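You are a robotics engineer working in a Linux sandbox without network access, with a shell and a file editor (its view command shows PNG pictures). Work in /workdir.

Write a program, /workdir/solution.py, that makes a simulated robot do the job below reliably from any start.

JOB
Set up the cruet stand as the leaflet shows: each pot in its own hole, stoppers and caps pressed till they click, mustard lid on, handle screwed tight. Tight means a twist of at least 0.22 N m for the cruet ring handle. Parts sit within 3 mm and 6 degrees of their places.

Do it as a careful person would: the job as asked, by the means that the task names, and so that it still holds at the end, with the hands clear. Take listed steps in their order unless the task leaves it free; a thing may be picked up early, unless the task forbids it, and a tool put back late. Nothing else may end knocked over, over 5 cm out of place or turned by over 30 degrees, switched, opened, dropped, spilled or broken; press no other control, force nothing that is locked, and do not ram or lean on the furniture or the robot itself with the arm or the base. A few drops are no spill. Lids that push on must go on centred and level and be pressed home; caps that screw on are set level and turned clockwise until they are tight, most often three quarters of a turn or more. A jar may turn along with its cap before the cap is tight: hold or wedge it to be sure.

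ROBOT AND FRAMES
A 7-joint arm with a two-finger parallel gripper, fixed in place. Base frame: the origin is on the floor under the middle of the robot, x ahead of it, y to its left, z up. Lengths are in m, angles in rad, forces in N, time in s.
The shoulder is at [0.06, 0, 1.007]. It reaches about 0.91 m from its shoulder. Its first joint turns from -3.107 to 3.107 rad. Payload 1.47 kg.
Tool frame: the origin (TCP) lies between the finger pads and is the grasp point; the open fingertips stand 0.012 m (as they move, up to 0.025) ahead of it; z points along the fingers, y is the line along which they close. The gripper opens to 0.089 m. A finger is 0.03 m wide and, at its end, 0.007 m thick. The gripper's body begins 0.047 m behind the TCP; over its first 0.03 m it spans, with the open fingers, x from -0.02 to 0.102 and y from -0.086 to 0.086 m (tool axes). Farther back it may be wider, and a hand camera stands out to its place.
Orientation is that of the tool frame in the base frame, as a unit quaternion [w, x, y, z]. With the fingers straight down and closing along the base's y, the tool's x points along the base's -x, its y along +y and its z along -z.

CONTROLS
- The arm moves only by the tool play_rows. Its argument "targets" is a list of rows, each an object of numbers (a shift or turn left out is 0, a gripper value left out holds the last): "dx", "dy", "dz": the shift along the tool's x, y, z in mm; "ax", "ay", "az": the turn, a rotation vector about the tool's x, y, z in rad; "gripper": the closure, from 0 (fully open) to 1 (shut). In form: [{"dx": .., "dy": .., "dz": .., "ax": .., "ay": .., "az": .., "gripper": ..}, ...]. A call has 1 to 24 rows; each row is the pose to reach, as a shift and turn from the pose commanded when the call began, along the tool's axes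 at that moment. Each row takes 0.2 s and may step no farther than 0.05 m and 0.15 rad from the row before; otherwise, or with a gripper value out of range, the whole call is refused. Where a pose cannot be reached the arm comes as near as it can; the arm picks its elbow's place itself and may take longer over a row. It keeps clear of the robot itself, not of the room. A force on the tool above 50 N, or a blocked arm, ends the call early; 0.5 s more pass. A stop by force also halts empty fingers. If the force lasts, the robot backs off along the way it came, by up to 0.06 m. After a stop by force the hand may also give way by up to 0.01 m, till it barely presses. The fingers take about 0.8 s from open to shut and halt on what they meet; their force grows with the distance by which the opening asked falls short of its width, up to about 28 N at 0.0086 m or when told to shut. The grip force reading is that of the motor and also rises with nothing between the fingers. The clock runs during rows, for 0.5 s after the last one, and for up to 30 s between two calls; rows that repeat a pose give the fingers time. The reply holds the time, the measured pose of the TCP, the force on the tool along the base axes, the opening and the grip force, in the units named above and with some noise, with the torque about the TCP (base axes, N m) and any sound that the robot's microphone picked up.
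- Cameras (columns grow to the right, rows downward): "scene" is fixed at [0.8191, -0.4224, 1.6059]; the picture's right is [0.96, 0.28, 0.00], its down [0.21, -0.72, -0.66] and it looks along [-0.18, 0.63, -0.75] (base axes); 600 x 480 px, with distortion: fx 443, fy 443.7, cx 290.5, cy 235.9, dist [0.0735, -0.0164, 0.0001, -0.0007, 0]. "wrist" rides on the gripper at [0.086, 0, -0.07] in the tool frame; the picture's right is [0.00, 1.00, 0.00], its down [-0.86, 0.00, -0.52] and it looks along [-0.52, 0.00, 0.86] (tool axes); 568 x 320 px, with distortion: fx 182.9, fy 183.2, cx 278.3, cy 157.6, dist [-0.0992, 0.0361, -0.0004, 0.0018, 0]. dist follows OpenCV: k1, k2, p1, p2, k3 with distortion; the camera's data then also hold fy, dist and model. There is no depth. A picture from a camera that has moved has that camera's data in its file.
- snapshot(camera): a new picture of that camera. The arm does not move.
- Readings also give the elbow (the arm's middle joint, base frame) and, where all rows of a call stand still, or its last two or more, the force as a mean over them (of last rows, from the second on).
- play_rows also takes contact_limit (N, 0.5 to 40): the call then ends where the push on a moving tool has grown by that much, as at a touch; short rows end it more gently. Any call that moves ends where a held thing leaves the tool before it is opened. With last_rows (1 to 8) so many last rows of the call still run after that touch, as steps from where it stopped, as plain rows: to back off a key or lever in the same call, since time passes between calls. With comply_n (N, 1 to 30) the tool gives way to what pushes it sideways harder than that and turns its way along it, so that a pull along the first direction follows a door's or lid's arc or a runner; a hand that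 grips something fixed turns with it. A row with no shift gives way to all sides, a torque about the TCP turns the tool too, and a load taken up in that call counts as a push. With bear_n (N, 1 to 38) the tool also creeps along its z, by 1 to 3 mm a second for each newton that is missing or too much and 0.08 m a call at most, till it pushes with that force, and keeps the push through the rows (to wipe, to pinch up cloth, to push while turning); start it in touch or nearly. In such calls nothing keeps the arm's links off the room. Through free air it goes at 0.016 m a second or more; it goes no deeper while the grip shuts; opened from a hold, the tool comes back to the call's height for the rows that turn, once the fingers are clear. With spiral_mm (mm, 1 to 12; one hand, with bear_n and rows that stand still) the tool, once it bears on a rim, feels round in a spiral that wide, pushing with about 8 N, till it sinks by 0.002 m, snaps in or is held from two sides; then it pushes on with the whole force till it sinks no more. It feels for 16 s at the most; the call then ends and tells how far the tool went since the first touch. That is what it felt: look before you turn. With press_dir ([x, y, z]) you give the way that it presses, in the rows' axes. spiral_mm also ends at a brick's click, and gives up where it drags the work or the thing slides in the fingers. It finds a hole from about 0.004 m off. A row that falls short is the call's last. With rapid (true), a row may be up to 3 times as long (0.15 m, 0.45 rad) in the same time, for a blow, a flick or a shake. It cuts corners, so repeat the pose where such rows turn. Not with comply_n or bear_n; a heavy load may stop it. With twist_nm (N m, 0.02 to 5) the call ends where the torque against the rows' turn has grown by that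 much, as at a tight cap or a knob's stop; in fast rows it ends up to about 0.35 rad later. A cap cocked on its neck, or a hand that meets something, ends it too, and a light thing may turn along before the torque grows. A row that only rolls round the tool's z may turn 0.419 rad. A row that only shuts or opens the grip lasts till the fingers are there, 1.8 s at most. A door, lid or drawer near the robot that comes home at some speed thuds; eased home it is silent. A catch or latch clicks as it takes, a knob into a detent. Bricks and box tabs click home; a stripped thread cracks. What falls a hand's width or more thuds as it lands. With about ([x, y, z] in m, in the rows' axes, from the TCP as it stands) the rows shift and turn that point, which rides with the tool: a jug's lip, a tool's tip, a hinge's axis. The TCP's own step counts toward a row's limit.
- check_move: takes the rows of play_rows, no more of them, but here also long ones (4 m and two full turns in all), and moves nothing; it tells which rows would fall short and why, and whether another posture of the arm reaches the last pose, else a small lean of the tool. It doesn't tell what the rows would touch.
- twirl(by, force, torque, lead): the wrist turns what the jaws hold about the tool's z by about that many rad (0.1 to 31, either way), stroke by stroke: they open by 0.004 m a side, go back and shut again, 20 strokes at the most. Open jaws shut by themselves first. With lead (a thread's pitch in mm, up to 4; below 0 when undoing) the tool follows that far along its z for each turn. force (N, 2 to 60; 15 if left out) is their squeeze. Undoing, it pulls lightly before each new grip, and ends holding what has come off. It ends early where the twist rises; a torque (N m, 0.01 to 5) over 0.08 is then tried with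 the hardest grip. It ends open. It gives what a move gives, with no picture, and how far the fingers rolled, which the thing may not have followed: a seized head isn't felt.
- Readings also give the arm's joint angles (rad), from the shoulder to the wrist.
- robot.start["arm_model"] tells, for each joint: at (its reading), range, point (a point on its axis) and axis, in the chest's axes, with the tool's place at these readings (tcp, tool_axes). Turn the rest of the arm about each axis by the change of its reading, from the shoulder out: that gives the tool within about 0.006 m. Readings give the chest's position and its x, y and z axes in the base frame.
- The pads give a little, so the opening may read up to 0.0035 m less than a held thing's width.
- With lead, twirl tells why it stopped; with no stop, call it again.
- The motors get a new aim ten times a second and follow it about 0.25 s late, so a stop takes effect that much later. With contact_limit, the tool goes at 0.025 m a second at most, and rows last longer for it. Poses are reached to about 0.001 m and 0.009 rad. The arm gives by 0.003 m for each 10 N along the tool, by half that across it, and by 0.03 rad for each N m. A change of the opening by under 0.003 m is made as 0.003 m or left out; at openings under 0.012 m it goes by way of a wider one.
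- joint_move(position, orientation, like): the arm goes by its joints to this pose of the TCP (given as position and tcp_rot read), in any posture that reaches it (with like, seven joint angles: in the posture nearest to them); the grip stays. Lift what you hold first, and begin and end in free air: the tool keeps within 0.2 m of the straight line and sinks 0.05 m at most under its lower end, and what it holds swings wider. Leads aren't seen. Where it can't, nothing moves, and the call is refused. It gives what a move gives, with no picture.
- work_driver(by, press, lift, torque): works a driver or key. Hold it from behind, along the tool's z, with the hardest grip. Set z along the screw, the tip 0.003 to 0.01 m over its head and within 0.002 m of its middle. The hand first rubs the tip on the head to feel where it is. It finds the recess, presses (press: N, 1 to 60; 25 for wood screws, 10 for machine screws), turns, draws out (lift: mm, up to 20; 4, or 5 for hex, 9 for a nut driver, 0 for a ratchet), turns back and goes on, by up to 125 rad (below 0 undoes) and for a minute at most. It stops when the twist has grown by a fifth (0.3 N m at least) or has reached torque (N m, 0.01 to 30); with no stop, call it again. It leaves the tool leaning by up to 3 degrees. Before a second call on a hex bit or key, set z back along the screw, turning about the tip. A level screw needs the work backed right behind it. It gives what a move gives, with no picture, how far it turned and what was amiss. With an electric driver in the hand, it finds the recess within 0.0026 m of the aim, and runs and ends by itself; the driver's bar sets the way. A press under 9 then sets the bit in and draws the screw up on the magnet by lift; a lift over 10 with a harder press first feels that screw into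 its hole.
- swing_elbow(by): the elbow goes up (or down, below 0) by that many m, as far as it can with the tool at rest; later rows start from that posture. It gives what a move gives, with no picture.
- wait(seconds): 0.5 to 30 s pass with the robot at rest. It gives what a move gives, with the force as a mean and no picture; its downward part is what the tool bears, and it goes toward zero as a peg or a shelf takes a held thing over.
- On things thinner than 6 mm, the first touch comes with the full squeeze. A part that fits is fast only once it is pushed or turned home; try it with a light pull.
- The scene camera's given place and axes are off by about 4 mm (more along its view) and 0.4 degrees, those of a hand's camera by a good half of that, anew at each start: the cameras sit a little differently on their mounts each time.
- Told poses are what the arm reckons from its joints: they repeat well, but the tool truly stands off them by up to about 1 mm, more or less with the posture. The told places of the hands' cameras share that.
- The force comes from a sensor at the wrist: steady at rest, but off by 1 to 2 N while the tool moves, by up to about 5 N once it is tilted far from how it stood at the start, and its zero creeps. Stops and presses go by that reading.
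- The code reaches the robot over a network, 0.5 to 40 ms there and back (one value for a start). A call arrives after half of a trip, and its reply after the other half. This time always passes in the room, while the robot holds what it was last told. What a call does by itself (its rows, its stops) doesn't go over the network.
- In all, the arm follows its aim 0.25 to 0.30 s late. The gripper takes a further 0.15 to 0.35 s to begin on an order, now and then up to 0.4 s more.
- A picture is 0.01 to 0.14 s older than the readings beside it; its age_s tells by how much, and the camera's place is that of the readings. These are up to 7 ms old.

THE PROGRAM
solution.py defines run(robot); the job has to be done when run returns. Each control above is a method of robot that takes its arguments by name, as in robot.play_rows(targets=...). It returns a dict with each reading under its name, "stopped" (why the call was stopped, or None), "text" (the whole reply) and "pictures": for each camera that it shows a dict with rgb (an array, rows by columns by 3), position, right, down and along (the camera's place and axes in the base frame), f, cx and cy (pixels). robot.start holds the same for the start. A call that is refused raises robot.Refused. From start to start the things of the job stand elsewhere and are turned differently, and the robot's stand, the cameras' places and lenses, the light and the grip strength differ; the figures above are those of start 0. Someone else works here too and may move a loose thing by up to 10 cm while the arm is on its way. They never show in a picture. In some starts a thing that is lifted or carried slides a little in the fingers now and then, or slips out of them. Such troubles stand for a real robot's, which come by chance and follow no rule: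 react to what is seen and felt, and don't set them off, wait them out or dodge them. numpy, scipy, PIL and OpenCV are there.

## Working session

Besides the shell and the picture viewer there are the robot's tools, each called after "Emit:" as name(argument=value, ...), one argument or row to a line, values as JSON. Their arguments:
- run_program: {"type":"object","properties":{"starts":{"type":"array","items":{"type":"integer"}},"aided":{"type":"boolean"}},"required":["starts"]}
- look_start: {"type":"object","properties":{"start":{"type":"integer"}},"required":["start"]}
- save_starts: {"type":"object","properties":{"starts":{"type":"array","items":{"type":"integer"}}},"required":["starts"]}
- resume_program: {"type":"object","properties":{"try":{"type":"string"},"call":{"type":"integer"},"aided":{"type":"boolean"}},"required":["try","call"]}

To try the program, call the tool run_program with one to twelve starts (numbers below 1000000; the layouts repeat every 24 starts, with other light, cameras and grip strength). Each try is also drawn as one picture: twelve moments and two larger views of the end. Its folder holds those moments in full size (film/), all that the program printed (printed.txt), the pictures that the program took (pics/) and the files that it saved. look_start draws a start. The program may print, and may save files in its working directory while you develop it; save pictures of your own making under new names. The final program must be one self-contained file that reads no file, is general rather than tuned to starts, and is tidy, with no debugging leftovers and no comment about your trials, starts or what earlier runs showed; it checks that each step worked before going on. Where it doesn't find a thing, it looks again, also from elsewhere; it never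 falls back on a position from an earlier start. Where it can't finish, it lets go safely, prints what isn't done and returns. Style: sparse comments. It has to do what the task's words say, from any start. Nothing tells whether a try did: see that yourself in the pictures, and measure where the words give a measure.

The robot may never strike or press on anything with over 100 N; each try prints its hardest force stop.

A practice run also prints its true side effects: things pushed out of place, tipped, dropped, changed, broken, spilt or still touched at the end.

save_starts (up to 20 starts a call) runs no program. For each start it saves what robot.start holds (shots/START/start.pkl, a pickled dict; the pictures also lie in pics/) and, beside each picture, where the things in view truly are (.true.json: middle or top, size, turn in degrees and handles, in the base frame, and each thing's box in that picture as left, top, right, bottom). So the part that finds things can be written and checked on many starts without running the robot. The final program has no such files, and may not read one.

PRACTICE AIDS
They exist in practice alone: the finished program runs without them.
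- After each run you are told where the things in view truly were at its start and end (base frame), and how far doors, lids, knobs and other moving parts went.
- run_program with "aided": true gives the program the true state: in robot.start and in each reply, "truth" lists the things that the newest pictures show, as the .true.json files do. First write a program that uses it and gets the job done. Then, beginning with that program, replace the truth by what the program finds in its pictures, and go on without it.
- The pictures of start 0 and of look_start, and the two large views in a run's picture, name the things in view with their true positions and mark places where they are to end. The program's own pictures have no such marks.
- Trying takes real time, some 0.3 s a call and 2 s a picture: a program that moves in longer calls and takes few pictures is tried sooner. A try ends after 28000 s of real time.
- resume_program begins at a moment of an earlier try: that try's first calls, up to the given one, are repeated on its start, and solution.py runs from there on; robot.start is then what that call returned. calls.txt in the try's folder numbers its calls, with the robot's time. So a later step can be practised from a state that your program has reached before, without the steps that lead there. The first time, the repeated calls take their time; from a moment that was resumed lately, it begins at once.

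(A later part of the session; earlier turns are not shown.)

```bash
cd /workdir; for s in 25 49; do echo == $s; cat runs/009_start$s/log.txt | sed 's/the force on the tool changed by as much as was asked.*/FORCE/; s/stopped in row 3: it sank and bears again.*/SANK/; s/the tool went since the first touch/went/; s/.hardest press[^,]*, trunk[^,]*, .stops so far: ..//' | grep -E "sleeve (down|spiral)|gallery (down|spiral)|handle|ring|twirl|push|press|cap down|stopper down|refus|leant" | cut -c1-300; done
```

```text
== 25
refused [ 0.1   1.13 -1.08  0.37  0.97  1.8   2.9 ] [ 0.54  0.03  0.01  1.94 -0.    1.17 -2.9 ]
sleeve down 25.0 [0.4737, 0.2491, 0.8555] [-0.2, -0.3, -0.4] [0.0, 0.01, 0.01] 0.0261 ["stopped in row 12: FORCE
sleeve spiral 34.9 [0.4723, 0.247, 0.802] [-0.1, -0.3, 0.8] [-0.01, 0.03, 0.0] 0.0261 ['went: [-0.0012, -0.0022, -0.0001]', 'SANK
sleeve down2 35.8 [0.4732, 0.2471, 0.802] [0.0, -0.1, 0.1] [0.0, 0.01, 0.01] 0.0261 ["stopped in row 1: FORCE
gallery down 57.7 [0.4731, 0.2492, 0.8619] [0.1, 0.1, 0.2] [-0.02, 0.02, 0.0] 0.0 ["stopped in row 9: FORCE
gallery spiral 74.9 [0.4754, 0.2473, 0.862] [-1.2, 2.6, 7.8] [0.04, 0.1, -0.01] 0.0 ['went: [0.0021, -0.0019, 0.0001]']
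gallery down2 75.7 [0.4753, 0.2469, 0.862] [0.1, 0.1, 0.2] [-0.01, 0.01, 0.0] 0.0 ["stopped in row 2: FORCE
cap down 196.6 [0.5031, 0.1817, 0.8481] [-0.1, -0.3, 1.0] [-0.01, 0.03, 0.02] 0.0336 ["stopped in row 6: FORCE
cap push 199.3 [0.5075, 0.1836, 0.8428] [-3.2, -1.2, 24.0] [0.03, 0.17, 0.03] 0.0336 ['heard: snap']
cap press 209.1 [0.5093, 0.1832, 0.8607] [-4.9, -3.1, 38.2] [-0.13, 0.25, 0.01] 0.0 []
cap down 233.4 [0.2481, 0.3435, 0.8343] [0.3, -0.3, 0.8] [0.0, 0.03, 0.0] 0.0336 ["stopped in row 6: FORCE
cap push 236.2 [0.2512, 0.3473, 0.828] [-0.6, -5.0, 25.8] [-0.17, -0.02, 0.0] 0.0336 ['heard: snap']
cap press 246.3 [0.2527, 0.3506, 0.8475] [0.0, 0.0, 0.2] [0.01, -0.01, 0.01] 0.0 ["stopped in row 20: FORCE
stopper down 339.4 [0.5372, 0.233, 0.9029] [0.1, -0.7, 0.7] [0.03, 0.04, 0.01] 0.0231 ["stopped in row 7: FORCE
stopper push 342.2 [0.5413, 0.2354, 0.9017] [-3.0, -2.1, 26.0] [0.03, 0.12, 0.01] 0.0231 ['heard: snap']
stopper press 352.2 [0.5439, 0.236, 0.919] [-0.4, -0.4, 4.3] [0.02, 0.09, 0.01] 0.0 ["stopped in row 20: FORCE
stopper down 375.5 [0.2821, 0.4679, 0.89] [0.2, -0.6, 0.6] [0.04, 0.03, 0.01] 0.0231 ["stopped in row 6: FORCE
stopper push 378.0 [0.2851, 0.4731, 0.8872] [-0.9, -3.6, 25.4] [-0.16, -0.03, 0.01] 0.0231 ['heard: snap']
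stopper press 387.8 [0.2845, 0.4741, 0.9035] [0.4, -0.1, 0.3] [0.03, 0.05, 0.01] 0.0 ["stopped in row 20: FORCE
handle at 402.9 [0.3562, 0.134, 0.7758] [-0.4, 0.4, -0.4] [-0.07, -0.03, 0.08] 0.0348 ["stopped in row 9: FORCE
handle grasp 404.3 [0.3566, 0.1343, 0.7759] [-0.2, 0.2, -0.3] [-0.04, -0.02, 0.05] 0.0111 []
handle aim [0.45460106 0.22899689 0.88203248]
handle down 412.6 [0.4554, 0.2289, 0.8992] [0.5, -1.1, -0.3] [0.05, 0.12, 0.14] 0.0111 ["stopped in row 5: FORCE
   TRUTH handle [([0.474, 0.25, 0.899], 140.0, 1)]
   TRUTH handle [([0.471, 0.248, 0.888], 142.0, 0)]
   TRUTH handle [([0.471, 0.248, 0.888], 142.0, 0)]
ring 428.2 [0.4711, 0.2476, 0.9509] [1.0, 0.4, 0.1] [0.05, 0.01, 0.02] 0.0081 []
   TRUTH handle [([0.471, 0.248, 0.888], 142.0, 0)]
ring down 429.3 [0.4711, 0.2476, 0.9509] [0.3, -0.1, 0.6] [0.04, 0.01, 0.03] 0.0081 ["stopped in row 3: FORCE
twirl 477.2 [0.4713, 0.2473, 0.9492] [0.4, -0.1, 0.1] [0.01, 0.05, 0.03] 0.0147 ['fingers rolled: 12.008', 'strokes: 5']
   TRUTH handle [([0.471, 0.248, 0.887], -6.0, 0)]
twirl 536.6 [0.4709, 0.2471, 0.948] [0.3, 0.1, 0.1] [-0.02, 0.03, 0.01] 0.0147 ['fingers rolled: 12.008', 'strokes: 6']
   TRUTH handle [([0.471, 0.248, 0.887], 27.0, 0)]
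twirl 578.3 [0.4715, 0.2476, 0.9464] [0.5, 0.1, -0.1] [-0.02, 0.07, 0.01] 0.0147 ['fingers rolled: 12.008', 'strokes: 5']
   TRUTH handle [([0.471, 0.248, 0.887], -121.0, 0)]
   TRUTH handle [([0.471, 0.248, 0.887], -121.0, 0)]
== 49
sleeve down 27.9 [0.4729, 0.2504, 0.8625] [-0.3, -0.2, 0.7] [-0.01, 0.0, 0.0] 0.0 ["stopped in row 9: FORCE
sleeve spiral 35.5 [0.4663, 0.2571, 0.8545] [-0.8, 0.0, 1.2] [0.0, 0.04, 0.0] 0.0 ['went: [-0.0066, 0.0065, -0.0079]', 'SANK
sleeve down2 36.4 [0.4665, 0.2572, 0.8546] [0.2, 0.4, -0.3] [0.02, 0.02, 0.01] 0.0 ["stopped in row 2: FORCE
gallery down 60.3 [0.4732, 0.2495, 0.8765] [-0.4, -0.2, 0.2] [0.02, 0.03, 0.0] 0.0259 ["stopped in row 5: FORCE
gallery spiral 65.2 [0.4719, 0.2448, 0.8564] [-0.3, -0.7, 0.6] [0.0, -0.04, 0.0] 0.0259 ['went: [-0.0016, -0.0046, -0.0203]', 'SANK
gallery down2 66.1 [0.472, 0.2449, 0.8564] [0.0, -0.2, 0.1] [-0.02, 0.02, 0.0] 0.0259 ["stopped in row 3: FORCE
cap down 193.8 [0.3501, 0.0607, 0.807] [0.1, -0.3, 0.3] [0.04, 0.03, -0.01] 0.0339 []
cap push 196.5 [0.3534, 0.061, 0.7956] [-4.5, -1.7, 19.9] [0.02, 0.21, -0.03] 0.0336 []
cap press 206.9 [0.3521, 0.0559, 0.8151] [0.0, 0.3, 2.0] [0.03, -0.05, -0.01] 0.0 ["stopped in row 20: FORCE
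cap down 234.5 [0.4074, 0.2699, 0.8695] [-0.5, 0.2, 0.6] [-0.01, 0.02, 0.0] 0.0336 ["stopped in row 5: FORCE
cap push 237.2 [0.4093, 0.2734, 0.8627] [-4.8, 2.3, 20.0] [0.05, 0.2, -0.08] 0.0336 []
cap press 246.6 [0.409, 0.2707, 0.8679] [-2.4, -0.2, 17.4] [-0.01, 0.01, -0.05] 0.0 []
stopper down 356.2 [0.447, 0.4876, 0.8775] [0.0, -0.2, 0.4] [0.03, -0.01, 0.0] 0.0 ['heard: thud', 'stopped in row 7: the held thing left the tool; the commanded pose is now the measured one']
stopper push 359.0 [0.4471, 0.4875, 0.8575] [0.0, -0.1, 0.3] [0.02, -0.02, 0.0] 0.0 []
stopper press 367.8 [0.4455, 0.4863, 0.8661] [0.0, -0.2, 0.1] [0.04, 0.0, 0.0] 0.0 []
stopper down 387.5 [0.2915, 0.451, 0.8853] [0.2, 0.2, 0.2] [-0.04, 0.02, -0.01] 0.0231 []
stopper push 390.0 [0.2918, 0.4508, 0.8652] [-0.1, 0.0, 0.2] [0.0, 0.0, 0.0] 0.0231 []
stopper press 398.7 [0.2907, 0.4483, 0.8752] [0.0, 0.1, 0.3] [-0.01, 0.0, 0.0] 0.0 []
handle at 412.4 [0.3556, 0.1395, 0.8119] [2.6, -2.1, 2.8] [0.38, 0.07, -0.41] 0.0347 ["stopped in row 2: FORCE
handle grasp 413.7 [0.3555, 0.1394, 0.8121] [2.6, -2.1, 2.6] [0.34, 0.08, -0.41] 0.0 []
handle aim [0.42855245 0.20522133 0.88331786]
handle down 423.8 [0.4281, 0.2046, 0.8814] [-1.4, 2.7, 2.8] [-0.52, 0.02, -0.32] 0.0 []
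   TRUTH handle []
   TRUTH handle []
   TRUTH handle []
ring 436.6 [0.354, 0.1335, 0.8118] [0.2, 0.2, 0.3] [-0.03, 0.03, 0.0] 0.0 []
   TRUTH handle []
ring down 438.3 [0.3543, 0.1336, 0.8015] [0.3, 0.2, 0.4] [-0.04, 0.04, 0.0] 0.0 []
twirl 440.3 [0.3543, 0.1336, 0.8017] [0.1, 0.4, 0.5] [-0.06, 0.02, 0.0] 0.0 ['fingers rolled: 0.0', 'strokes: 0', 'stopped: the jaws are shut, and hold nothing']
   TRUTH handle []
twirl 442.4 [0.3543, 0.1336, 0.8017] [0.2, 0.2, 0.4] [-0.04, 0.03, 0.0] 0.0 ['fingers rolled: 0.0', 'strokes: 0', 'stopped: the jaws are shut, and hold nothing']
   TRUTH handle []
twirl 444.5 [0.3543, 0.1337, 0.8017] [0.4, 0.3, 0.3] [-0.06, 0.05, 0.0] 0.0 ['fingers rolled: 0.0', 'strokes: 0', 'stopped: the jaws are shut, and hold nothing']
   TRUTH handle []
   TRUTH handle []
```

View /workdir/runs/009_start1/film.png

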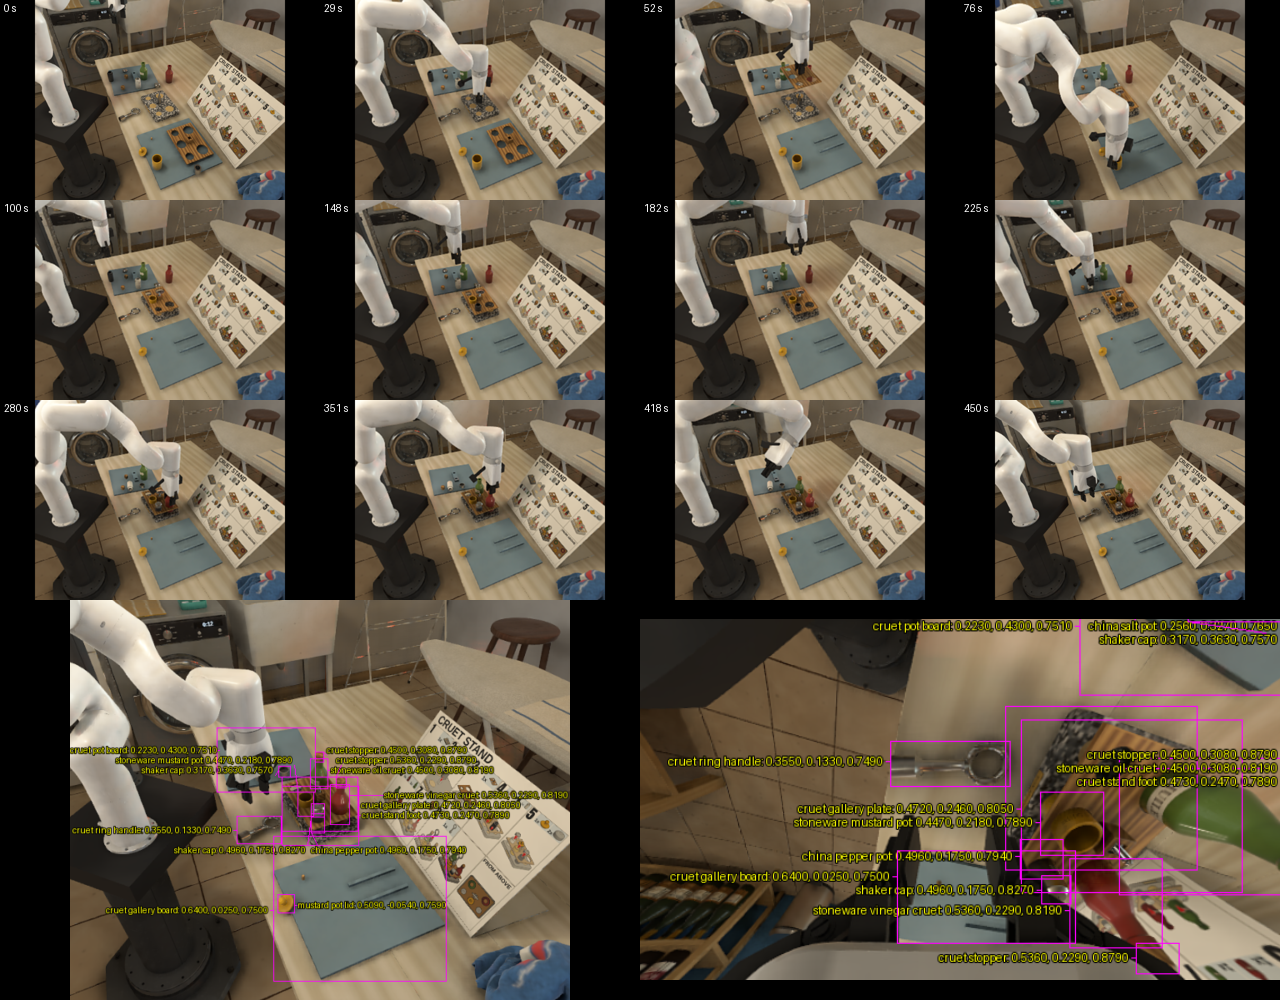

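```bash
cd /workdir; ls; ls dev runs; cat dev/p1_base.py; cat dev/p2_shapes.py
```

```text
dev
pics
runs
shots
solution.py
start0
view
dev:
__pycache__
cal0.py
e1.py
e2.py
e3.py
geo0.py
kin0.py
mont.py
p1_base.py
p2_shapes.py
t1.py

runs:
003_start2
004_start2
005_start2
006_start2
007_start2
008_start1
008_start121
008_start25
008_start49
008_start73
008_start97
009_start1
009_start2
009_start25
009_start49
"""Sets up the cruet stand: sleeve, gallery, pots, lid and caps, cruets, stoppers, ring handle."""
import base64
import io
import itertools
from dataclasses import dataclass, field

import cv2
import numpy as np
from scipy.spatial.transform import Rotation

MM = 1e-3
DEG = np.pi / 180
UP = np.array([0.0, 0.0, 1.0])
TABLE = 0.74
OPEN = 0.0888


class Trouble(Exception):
    """A step did not work out; it may be tried again."""


# ---------------------------------------------------------------- geometry

def norm(v):
    return np.sqrt((np.asarray(v) ** 2).sum(-1))


def unit(v):
    return np.asarray(v) / (norm(v)[..., None] + 1e-12)


def rot(vec):
    return Rotation.from_rotvec(vec).as_matrix()


def rotvec(R):
    return Rotation.from_matrix(R).as_rotvec()


def frame(R=np.eye(3), p=(0.0, 0.0, 0.0)):
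    R, p = np.asarray(R), np.asarray(p)
    T = np.zeros(np.broadcast_shapes(R.shape[:-2], p.shape[:-1]) + (4, 4))
    T[..., :3, :3], T[..., :3, 3], T[..., 3, 3] = R, p, 1
    return T


def inv(T):
    R = np.swapaxes(T[..., :3, :3], -1, -2)
    return frame(R, -(R @ T[..., :3, 3:])[..., 0])


def apply(T, points):
    """Points (n, 3) or (3,) through one pose, or (n, 3) through many."""
    shift = T[..., :3, 3] if T.ndim == 2 else T[..., None, :3, 3]
    return np.asarray(points) @ np.swapaxes(T[..., :3, :3], -1, -2) + shift


def shifted(T, by):
    return frame(p=by) @ T


def turn_z(angle):
    return frame(rot(np.multiply.outer(angle, UP)))


def heading(v):
    return np.arctan2(v[..., 1], v[..., 0])


def level(angle):
    return np.stack([np.cos(angle), np.sin(angle), 0 * angle], -1)


def angle_between(a, b):
    return np.arccos(np.clip((unit(a) * unit(b)).sum(-1), -1, 1))


def swing(a, b):
    """The smallest rotation that takes direction a to direction b."""
    n = np.cross(a, b)
    if norm(n) < 1e-9:
        n = np.cross(a, [0.6, 0.8, 0.1])
    return rot(unit(n) * angle_between(a, b))


def tool_rot(yaw, tilt=0.0):
    """Fingers down, the camera looking toward yaw; tilt swings the fingers that way."""
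    return rot([0, 0, yaw]) @ rot([0, -tilt, 0]) @ np.diag([-1.0, 1.0, -1.0])


# ---------------------------------------------------------------- shapes, as signed distances

def box(p, centre, half, corner=0.0):
    q = np.abs(p - np.multiply(centre, MM)) - np.multiply(half, MM)
    flat = q[..., :2] + corner * MM
    side = norm(np.maximum(flat, 0)) + np.minimum(flat.max(-1), 0) - corner * MM
    return np.hypot(np.maximum(side, 0), np.maximum(q[..., 2], 0)) + np.minimum(np.maximum(side, q[..., 2]), 0)


class Turned:
    """A solid of revolution about z, from its outline (radius, height) in mm."""
    STEP, RIM = 0.25, 30.0

    def __init__(self, outline):
        line = np.array(outline, float)
        self.outline = line * MM
        r = np.arange(0, line[:, 0].max() + self.RIM, self.STEP)
        z = np.arange(-self.RIM, line[-1, 1] + self.RIM, self.STEP)
        p = np.stack(np.meshgrid(r, z, indexing='ij'), -1)
        line = np.vstack([[0, line[0, 1]], line, [0, line[-1, 1]]])
        d = np.full(p.shape[:2], np.inf)
        for a, b in zip(line, line[1:]):
            t = np.clip((p - a) @ (b - a) / ((b - a) @ (b - a) + 1e-12), 0, 1)
            d = np.minimum(d, norm(p - a - t[..., None] * (b - a)))
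        inside = p[..., 0] < np.interp(z, line[1:-1, 1], line[1:-1, 0], left=-1, right=-1)
        self.table = (np.where(inside, -d, d) * MM).astype(np.float32)

    def __call__(self, p):
        u = np.hypot(p[..., 0], p[..., 1]) / (self.STEP * MM)
        v = (p[..., 2] / MM + self.RIM) / self.STEP
        rows, cols = self.table.shape
        uc, vc = np.minimum(u, rows - 1.001), np.clip(v, 0, cols - 1.001)
        i, j = uc.astype(np.intp), vc.astype(np.intp)
        a, b, t, k = uc - i, vc - j, self.table.ravel(), i * cols + j
        d = (t[k] * (1 - b) + t[k + 1] * b) * (1 - a) + (t[k + cols] * (1 - b) + t[k + cols + 1] * b) * a
        return d + np.hypot(u - uc, v - vc) * self.STEP * MM
from p1_base import *  # DEV


SHAKER = Turned([(14.5, 0), (16.5, 2), (16.5, 56), (13.3, 56.1), (13.3, 62.5), (12, 64)])
CRUET = Turned([(21, 0), (23.5, 3), (23.5, 68), (21, 74), (12.5, 85), (10.7, 90), (10.7, 107), (12.5, 109),
                (12.5, 114)])
STEM = Turned([(12.5, 0), (12.5, 23), (6, 31), (6, 75), (3, 78)])
STUD = Turned([(6, 77), (4, 79), (4, 93), (1, 98)])
TURNED = {
    'sleeve': Turned([(14, 0), (14, 28)]),
    'mustard': Turned([(18, 0), (20, 2), (20, 54)]),
    'salt': SHAKER, 'pepper': SHAKER, 'oil': CRUET, 'vinegar': CRUET,
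    'lid': Turned([(14, 0), (16, 2), (16, 6), (20, 6.1), (20, 9), (5.5, 12), (5, 16), (7.8, 20), (7.8, 24), (4, 28)]),
    'cap': Turned([(17, 0), (17, 13), (12.5, 17), (5, 18)]),
    'stopper': Turned([(5.5, 0), (7, 10), (10, 12), (12, 19), (10, 25), (5, 28)]),
}
RING_HEIGHT, RING_RADIUS, RING_WIRE = 98.5 * MM, 22 * MM, 4.5 * MM
# Where each pot goes, in mm on the foot (y toward the cruets), and the radii of its pad and hole.
SEATS = {'mustard': (0, -39, 18, 21), 'pepper': (66, -36, 14.7, 17.5), 'salt': (-66, -36, 14.7, 17.5),
         'vinegar': (58, 30, 21.5, 24.5), 'oil': (-58, 30, 21.5, 24.5)}
FOOT_TOP = 22 * MM


def handle_shape(p):
    wire = np.hypot(np.hypot(p[..., 0], p[..., 2] - RING_HEIGHT) - RING_RADIUS, p[..., 1]) - RING_WIRE
    return np.minimum(STEM(p), wire)


def gallery_shape(p):
    plate = box(p, (0, 0, 3), (94, 64.5, 3))
    for x, y, _, hole in SEATS.values():
        plate = np.maximum(plate, hole * MM - np.hypot(p[..., 0] - x * MM, p[..., 1] - y * MM))
    return np.minimum(plate, box(p, (0, 0, 15), (13, 13, 15)))


def foot_shape(p):
    return np.minimum(np.minimum(box(p, (0, 0, 11), (100, 70, 11), 14), box(p, (0, 0, 39), (6, 6, 38))), STUD(p))


def board_shape(p):
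    return box(p, (0, 0, 4), (135, 140, 4))


def leaflet_shape(p):
    face = (-p[..., 1] - 96 * MM) * np.cos(20 * DEG) + p[..., 2] * np.sin(20 * DEG)
    return np.maximum(box(p, (0, 0, 132), (210, 97, 133)), face)


@dataclass
class Kind:
    shape: object
    height: float
    radius: float

    @property
    def bound(self):
        return np.hypot(self.height / 2, self.radius)


KINDS = {name: Kind(s, s.outline[-1, 1], s.outline[:, 0].max()) for name, s in TURNED.items()}
KINDS.update(handle=Kind(handle_shape, 0.125, 0.0265), gallery=Kind(gallery_shape, 0.03, 0.115),
             foot=Kind(foot_shape, 0.098, 0.122), board=Kind(board_shape, 0.008, 0.195),
             leaflet=Kind(leaflet_shape, 0.265, 0.232))


@dataclass(eq=False)
class Thing:
    kind: str
    T: np.ndarray
    placed: bool = False

    @property
    def axis(self):
        return self.T[:3, 2]

    @property
    def middle(self):
        return self.at(KINDS[self.kind].height / 2)

    def at(self, height):
        return self.T[:3, 3] + height * self.axis

    def distance(self, points):
        return KINDS[self.kind].shape(apply(inv(self.T), points))


# ---------------------------------------------------------------- the hand

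def tip_depth(width):
    return np.sqrt(0.055 ** 2 - (width / 2 - 0.009) ** 2) - 0.0299


def hand_balls(width):
    """The hand as balls (x, y, z, radius) in the tool frame: first the pads, then the rest."""
    w, t = width / 2 / MM, tip_depth(width) / MM
    pads = [(x, w + y, t - z, 0) for x in (-15, -7.5, 0, 7.5, 15) for y in (0, 7) for z in (0, 7, 14, 22, 30, 38)]
    links = [(x, w + 10, t - z, 4) for x in (-8, 0, 8) for z in (11, 19, 28, 37)]
    links += [(x, w + 11, t - 46, 9) for x in (-8, 8)] + [(x, (w + 31) / 2 + 2, (t - 122) / 2 + 8, 8) for x in (-8, 8)]
    links += [(0, w + 19, t - 54, 12), (0, w + 27, t - 63, 13), (0, w + 34, t - 76, 16)]
    links += [(x, y, -58, 14) for x in (-9, 9) for y in (0, 14, 28, 42)]
    links += [(x, y, -82, 22) for x in (-12, 12) for y in (0, 18, 36)]
    links += [(x, y, -115, 30) for x in (-11, 11) for y in (0, 24)] + [(0, 55, -145, 20)]
    links += [(-43, 6, -92, 20), (-43, 6, -115, 20), (90, 4, -80, 24), (68, 0, -105, 14), (50, 0, -122, 14)]
    both = [np.vstack([part, np.multiply(part, (1, -1, 1, 1))]) * MM for part in (np.array(pads), np.array(links))]
    return both[0], both[1]
```

```bash
cd /workdir; cat dev/kin0.py; cat dev/e3.py; cat dev/geo0.py dev/mont.py
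```

```text
import numpy as np, cv2, pickle
from scipy.spatial.transform import Rotation

UP = np.array([0.0, 0.0, 1.0])

def unit(v):
    v = np.asarray(v, float)
    return v / (np.linalg.norm(v, axis=-1, keepdims=True) + 1e-12)
def rot(vec):
    return Rotation.from_rotvec(vec).as_matrix()
def rotvec(R):
    return Rotation.from_matrix(R).as_rotvec()
def frame(R=np.eye(3), p=(0, 0, 0)):
    T = np.eye(4); T[:3, :3] = R; T[:3, 3] = p
    return T
inv = np.linalg.inv

def tool_rot(yaw, tilt=0.0, roll=0.0):
    """yaw: heading the camera looks toward; tilt>0 leans fingers toward that heading (camera low)"""
    return rot([0, 0, yaw]) @ rot([0, -tilt, 0]) @ rot([roll,0,0]) @ np.diag([-1.0, 1, -1])

class Kin:
    def __init__(self, start):
        m = start['arm_model']
        self.q0 = np.array(m['at']); self.lim = np.array(m['range'])
        c = np.array(start['chest position'])
        self.pt = np.array(m['point']) + c; self.ax = unit(m['axis'])
        self.T0 = frame(np.array(m['tool_axes']).T, np.array(m['tcp']) + c)
        K = np.zeros((7, 3, 3))
        for i, a in enumerate(self.ax):
            K[i] = [[0, -a[2], a[1]], [a[2], 0, -a[0]], [-a[1], a[0], 0]]
        self.K, self.K2 = K, K @ K
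    def fk(self, q):
        q = np.atleast_2d(q); n = len(q); d = q - self.q0
        R = np.tile(np.eye(3), (n, 1, 1)); t = np.zeros((n, 3))
        pts = np.empty((n, 7, 3)); axs = np.empty((n, 7, 3))
        for i in range(7):
            pts[:, i] = R @ self.pt[i] + t; axs[:, i] = R @ self.ax[i]
            R = R @ (np.eye(3) + np.sin(d[:, i, None, None]) * self.K[i] + (1 - np.cos(d[:, i, None, None])) * self.K2[i])
            t = pts[:, i] - R @ self.pt[i]
        T = np.tile(np.eye(4), (n, 1, 1)); T[:, :3, :3] = R @ self.T0[:3, :3]; T[:, :3, 3] = R @ self.T0[:3, 3] + t
        return T, pts, axs
    def ik(self, T, q, it=60):
        T = T.reshape(-1, 4, 4); q = np.array(np.broadcast_to(q, (len(T), 7)))
        for k in range(it):
            F, pts, axs = self.fk(q)
            e = np.concatenate([T[:, :3, 3] - F[:, :3, 3], 0.3 * rotvec(T[:, :3, :3] @ F[:, :3, :3].transpose(0, 2, 1))], 1)
            J = np.concatenate([np.cross(axs, F[:, None, :3, 3] - pts), 0.3 * axs], 2).transpose(0, 2, 1)
            dq = (J.transpose(0, 2, 1) @ np.linalg.solve(J @ J.transpose(0, 2, 1) + 4e-4 * np.eye(6), e[..., None]))[..., 0]
            dq *= np.minimum(1, 0.4 / (np.abs(dq).max(1, keepdims=True) + 1e-9))
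            q = q + dq
            q[:, 6] = (q[:, 6] + np.pi) % (2 * np.pi) - np.pi
            q = np.clip(q, self.lim[:, 0] + 0.03, self.lim[:, 1] - 0.03)
        return q, np.linalg.norm(e, axis=1)
    def solve(self, T):
        p = T[:3, 3] - 0.2 * T[:3, 2]
        a = np.arctan2(p[1], p[0] - 0.06)
        seeds = np.array([[a, 0.2, 0, 1.7, r, 1.2, s] for r in (0, 1.2, -1.2) for s in (-2, 0, 2)])
        q, e = self.ik(np.tile(T, (len(seeds), 1, 1)), seeds)
        c = e * 1000 + np.abs(q[:, 2]) + 0.3 * np.abs(q[:, 4]) + 0.1*np.abs(q[:, 6])
        i = np.argmin(c)
        return q[i], e[i]

class Arm:
    def __init__(self, robot):
        self.robot = robot; self.kin = Kin(robot.start); self.take(robot.start); self.shots = []
    def take(self, r):
        if 'position' in r:
            w, x, y, z = r['tcp_rot']
            self.T = frame(Rotation.from_quat([x, y, z, w]).as_matrix(), r['position'])
            self.q = np.array(r['joint angles']); self.r = r
        return r
    def rows(self, T, step=0.04, turn=0.12):
        D = inv(self.T) @ T
        d, a = D[:3, 3], rotvec(D[:3, :3])
        n = int(max(1, np.ceil(np.linalg.norm(d) / step), np.ceil(np.linalg.norm(a) / turn)))
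        return [dict(zip(('dx', 'dy', 'dz', 'ax', 'ay', 'az'), map(float, np.r_[d * 1000, a] * (i + 1) / n))) for i in range(n)]
    def move(self, T, step=0.04, turn=0.12, **kw):
        while True:
            rows = self.rows(T, step, turn)
            r = self.take(self.robot.play_rows(targets=rows[:24], **kw))
            if len(rows) <= 24 or r['stopped']: return r
    def jmove(self, T):
        q, e = self.kin.solve(T)
        x, y, z, w = Rotation.from_matrix(T[:3, :3]).as_quat()
        return self.take(self.robot.joint_move(position=[float(v) for v in T[:3, 3]], orientation=[float(w), float(x), float(y), float(z)], like=[float(v) for v in q]))
    def grip(self, width):
        return self.take(self.robot.play_rows(targets=[{'gripper': float(np.clip(1 - width / 0.0888, 0, 1))}]))
    def snap(self, cam='wrist', tag=''):
        s = self.robot.snapshot(camera=cam)
        d = dict(s['pictures'][cam]); d.update(cam=cam, tag=tag, T=self.T.copy(), q=self.q.copy(), width=self.r['gripper_width'], truth=s.get('truth'))
        self.shots.append(d)
        return d
    def save(self):
        pickle.dump(self.shots, open('shots.pkl', 'wb'))
    def truth(self):
        return self.robot.snapshot(camera='scene')['truth']
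import os,pickle
from p2_shapes import *
import kin0
NAMES={'cruet stand foot':'foot','cruet spacer sleeve':'sleeve','cruet gallery plate':'gallery','stoneware oil cruet':'oil','stoneware vinegar cruet':'vinegar','china salt pot':'salt','china pepper pot':'pepper','stoneware mustard pot':'mustard','mustard pot lid':'lid','cruet stopper':'stopper','shaker cap':'cap','cruet ring handle':'handle','cruet gallery board':'gboard','cruet pot board':'pboard','cruet stand leaflet':'leaflet'}
def run(robot):
    start=int(os.getcwd().split('start')[-1])
    A=kin0.Arm(robot); lf=open('log.txt','w',buffering=1)
    def log(*a): print(*a,file=lf)
    def brief(tag,r):
        extra=[l for l in r['text'].split('\n') if not l.startswith(('clock','position','tcp_rot','ft_force','moment','gripper_w','grasp_f','joint','elbow','chest','mean'))]
        log(tag,r['clock'],r['position'],r['ft_force'],r['moment'],r['gripper_width'],[e[:150] for e in extra])
    th={}
    def upd(tr):
        new={}
        for t in tr: new.setdefault(NAMES[t['name']],[]).append(t)
        for k,v in new.items():
            if k not in('cap','stopper') or k not in th: th[k]=v
        return new
    upd(robot.start['truth']); C=lambda k,i=0: np.array(th[k][i]['centre'])
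    def report(k):
        n=upd(A.snap('wrist',k+' done')['truth']); log('   TRUTH',k,[(t['centre'],t['yaw'],t['tilt']) for t in n.get(k,[])])
    def go(T):
        q,e=A.kin.solve(T)
        try:
            t0=A.r['clock'];q0=A.q;A.jmove(T); log('  jm %.1fs dq %.2f err'%(A.r['clock']-t0,np.abs(A.q-q0).max()),np.round(A.q-q,2)) if np.abs(A.q-q).max()>0.05 else 0
        except robot.Refused: log('refused',np.round(A.q,2),np.round(q,2)); A.move(T)
    def pick(k,c,yaw,z,w):
        R=tool_rot(yaw)
        go(frame(R,[c[0],c[1],max(z+0.09,0.95)])); A.grip(w)
        A.move(frame(R,[c[0],c[1],z+0.05])); A.snap('wrist',k+' pre')
        A.move(frame(R,[c[0],c[1],z]),step=0.015); A.move(frame(R,[c[0],c[1],z]))
        r=A.grip(0.0); brief(k+' grasp',r); off=A.T[:3,3]-c
        A.move(frame(R,[c[0],c[1],0.99])); A.snap('wrist',k+' held')
        return R.T@off*[1,0,1]
    def put(k,g,yaw,off,rise,w,limit=5,press=False,err=0):
        R=tool_rot(yaw); p=g+R@off+err*1e-3*np.array([0.6,0.8,0])
        go(frame(R,[p[0],p[1],max(0.99,p[2]+rise+0.03)])); A.snap('wrist',k+' over')
        T=frame(R,p+UP*(rise+0.004)); A.move(T); A.move(T); A.snap('wrist',k+' above')
        log(k,'aim',np.round(p,4))
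        r=A.move(frame(R,p-UP*0.002),step=0.003,contact_limit=limit); brief(k+' down',r)
        if A.T[2,3]>p[2]+(0.005 if press else 0.003):
            A.snap('wrist',k+' stuck')
            r=A.take(robot.play_rows(targets=[{}]*3,bear_n=8,spiral_mm=5)); brief(k+' spiral',r)
            T=A.T.copy();T[2,3]=p[2]-0.002
            r=A.move(T,step=0.003,contact_limit=limit,comply_n=2); brief(k+' down2',r)
        if press:
            T=A.T.copy();T[2,3]-=0.02
            r=A.move(T,step=0.002,contact_limit=30); brief(k+' push',r)
        A.snap('wrist',k+' in')
        r=A.grip(w); brief(k+' open',r)
        top=A.T.copy()
        A.move(shifted(A.T,UP*0.06)); report(k)
        if press:
            A.grip(0.0)
            A.move(frame(R,[g[0],g[1],g[2]+0.024+0.025]))
            r=A.move(frame(R,[g[0],g[1],g[2]+0.01]),step=0.002,contact_limit=40); brief(k+' press',r)
            A.move(shifted(A.T,UP*0.07)); A.grip(w); report(k)
        T=A.T.copy();T[2,3]=0.99;A.move(T); A.save()
    if start==2:
        cam=robot.start['pictures']['scene']
        d=unit(unit(np.array([0.06,0,1.1])-cam['position'])*0.45+cam['along']); P=cam['position']+0.26*d
        for k,i,yaw,z,w in (('mustard',0,0.0,0.805,0.07),('stopper',0,1.5,0.791,0.05)):
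            c=C(k,i)
            pick(k,c,yaw,z,w); H=A.T.copy()
            go(frame(tool_rot(0.8),[0.35,0.25,1.0]));go(frame(tool_rot(0.0),[0.42,0.0,1.15]))
            z0=unit(np.cross(d,UP)); z0*=np.sign(z0@(P-np.array([0.06,0,1.0])))
            for j,lean in enumerate((0,0.7,1.3,0,-0.8)):
                zz=unit(z0*np.cos(lean)-d*np.sin(lean)); x=unit(d-zz*(d@zz)); T=frame(np.c_[x,np.cross(zz,x),zz],P-zz*0.03)
                go(T) if j==0 else A.move(T)
                A.take(robot.wait(seconds=0.5)); A.snap('scene',k)
            go(frame(tool_rot(0.0),[0.42,0.0,1.15]));go(frame(tool_rot(0.8),[0.35,0.25,1.0]));go(H)
            A.move(frame(H[:3,:3],[c[0],c[1],z]),step=0.02);A.grip(w);A.move(H);A.save()
        return
    err={1:0,25:1.2,49:2.5}.get(start,0)
    fy=np.radians(th['foot'][0]['yaw']); F=frame(rot(UP*fy),C('foot')*[1,1,0]+UP*TABLE)
    G=lambda x,y,z: apply(F,np.array([x,y,z])*MM)
    off=pick('sleeve',C('sleeve'),0.0,0.787,0.05); put('sleeve',G(0,0,36),0.3,off,0.078,0.045,err=err)
    gy=np.radians(th['gallery'][0]['yaw'])
    off=pick('gallery',C('gallery'),gy+np.pi/2,0.795,0.05); put('gallery',G(0,0,65),fy+np.pi/2,off,0.05,0.045,err=err)
    for k,z,w,hc in (('mustard',0.811,0.056,27),('pepper',0.812,0.049,32),('salt',0.812,0.049,32)):
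        off=pick(k,C(k),0.8 if k!='mustard' else 0,z,w+0.01); put(k,G(*SEATS[k][:2],22+hc),fy+np.pi/2 if k=='mustard' else fy+np.pi/2,off,0.036,w,err=err)
    for i,k in enumerate(('pepper','salt')):
        off=pick('cap',C('cap',i),0.8 if i else 2.2,0.7765,0.05); put('cap',C(k)+UP*0.033,fy+np.pi/2,off,0.009,0.05,press=True,err=err)
    for k in ('vinegar','oil'):
        off=pick(k,C(k),0.8,C(k)[2]+0.018,0.066); put(k,G(*SEATS[k][:2],22+57),fy+np.pi/2,off,0.08,0.06,err=err)
    for i,k in enumerate(('vinegar','oil')):
        off=pick('stopper',C('stopper',i),0.8,0.7845,0.045); put('stopper',C(k)+UP*(0.057+0.003),fy+np.pi/2,off,0.013,0.04,press=True,err=err)
    # handle
    t=th['handle'][0]; hd=np.radians(t['yaw']-90); ti=np.radians(t['tilt']); a=level(hd)*np.sin(ti)+UP*np.cos(ti)
    base=C('handle')-a*0.0625
    y=level(hd+np.pi/2); b=np.cross(y,a); b*=-np.sign(b[2]); al=np.radians(40)
    z=-a*np.cos(al)+b*np.sin(al); x=np.cross(y,z)
    if x[2]<0: x,y=-x,-y
    R=np.c_[x,y,z]; corner=R@np.array([-0.015,0,0.025]); p=base+a*0.052; p[2]=TABLE+0.002; p=p-corner
    T=frame(R,p); go(shifted(T,UP*0.15)); A.grip(0.035); A.move(shifted(T,UP*0.04)); A.snap('wrist','handle pre')
    r=A.move(T,step=0.005,contact_limit=5); brief('handle at',r); brief('handle grasp',A.grip(0))
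    H=inv(A.T)@frame(swing(UP,a),base); H[1,3]=0
    A.move(shifted(A.T,UP*0.2)); A.snap('wrist','handle held')
    best=None
    for ang in np.arange(0,360,5)*DEG:
        T=frame(rot(UP*ang),G(0,0,80))@inv(H); s=T[:3,2]@F[:3,1]
        if best is None or s>best[0]: best=(s,T)
    T=shifted(best[1],err*1e-3*np.array([0.6,0.8,0])); log('handle aim',T[:3,3])
    go(shifted(T,UP*0.12)); A.snap('wrist','handle over');A.move(shifted(T,UP*0.024));A.move(shifted(T,UP*0.024)); A.snap('wrist','handle above'); A.snap('scene')
    r=A.move(shifted(T,-UP*0.002),step=0.003,contact_limit=5); brief('handle down',r); report('handle')
    A.grip(0.03); report('handle')
    A.move(A.T@frame(p=[0,0,-0.06])); A.move(shifted(A.T,UP*0.12)); report('handle');A.snap('scene'); A.save()
    t=th['handle'][0]; R=tool_rot(np.radians(t['yaw'])); c=C('handle')
    if np.cos(np.radians(t['yaw'])-0.5)<0: R=tool_rot(np.radians(t['yaw'])+np.pi)
    go(frame(R,c+UP*0.14)); A.snap('wrist','handle top'); A.move(frame(R,c+UP*0.062),step=0.01,contact_limit=5); brief('ring',A.grip(0)); report('handle')
    r=A.move(shifted(A.T,-UP*0.01),step=0.002,contact_limit=5); brief('ring down',r)
    for i in range(3):
        r=A.take(robot.twirl(by=12,force=28,torque=0.35,lead=2)); brief('twirl',r); log(r['text'].split('\n')[-1]); report('handle'); A.save()
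    A.grip(0.04); A.move(shifted(A.T,UP*0.08)); report('handle'); report('foot'); A.snap('scene'); A.save()
from kin0 import *
from mont import *
def proj(c,P):
    R=np.array([c['right'],c['down'],c['along']]); X=(P-c['position'])@R.T
    x=X[...,0]/X[...,2]; y=X[...,1]/X[...,2]; k1,k2,p1,p2,k3=c['dist']; r2=x*x+y*y
    s=1+k1*r2+k2*r2*r2+k3*r2**3
    return np.stack([c['f']*(x*s+2*p1*x*y+p2*(r2+2*x*x))+c['cx'], c['fy']*(y*s+p1*(r2+2*y*y)+2*p2*x*y)+c['cy']],-1)
def rect(c,o,eu,ev,ur,vr,k=8,grid=5,gain=1.0):
    u=np.arange(ur[0]*k,ur[1]*k)/k; v=np.arange(vr[0]*k,vr[1]*k)/k
    P=o+1e-3*(u[None,:,None]*eu+v[:,None,None]*ev)
    m=proj(c,P).astype('f')
    im=cv2.remap(c['rgb'],m[...,0],m[...,1],cv2.INTER_CUBIC)
    im=(255*(im/255.)**(1/gain)).astype(np.uint8)
    for a in range(int(np.ceil(ur[0]/grid))*grid,ur[1],grid):
        for b in range(int(np.ceil(vr[0]/grid))*grid,vr[1],grid):
            x,y=int((a-ur[0])*k),int((b-vr[0])*k)
            cv2.circle(im,(x,y),1,(0,255,255) if a%10 or b%10 else (255,0,255),-1)
        if a%10==0: cv2.putText(im,str(a),(int((a-ur[0])*k)-8,12),0,0.4,(0,255,255),1)
    for b in range(int(np.ceil(vr[0]/10))*10,vr[1],10): cv2.putText(im,str(b),(0,int((b-vr[0])*k)+4),0,0.4,(0,255,255),1)
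    return im
import pickle,cv2,numpy as np,sys
def mont(ims,cols,out,scale=1):
    h=max(i.shape[0] for i in ims); w=max(i.shape[1] for i in ims)
    rows=(len(ims)+cols-1)//cols
    M=np.zeros((rows*h,cols*w,3),np.uint8)
    for k,i in enumerate(ims):
        M[k//cols*h:k//cols*h+i.shape[0],k%cols*w:k%cols*w+i.shape[1]]=i
    if scale!=1: M=cv2.resize(M,None,fx=scale,fy=scale,interpolation=cv2.INTER_CUBIC if scale>1 else cv2.INTER_AREA)
    cv2.imwrite(out,M[:,:,::-1])
def lab(im,t):
    im=np.ascontiguousarray(im).copy(); cv2.putText(im,str(t),(3,14),0,0.5,(255,255,0),1); return im
```

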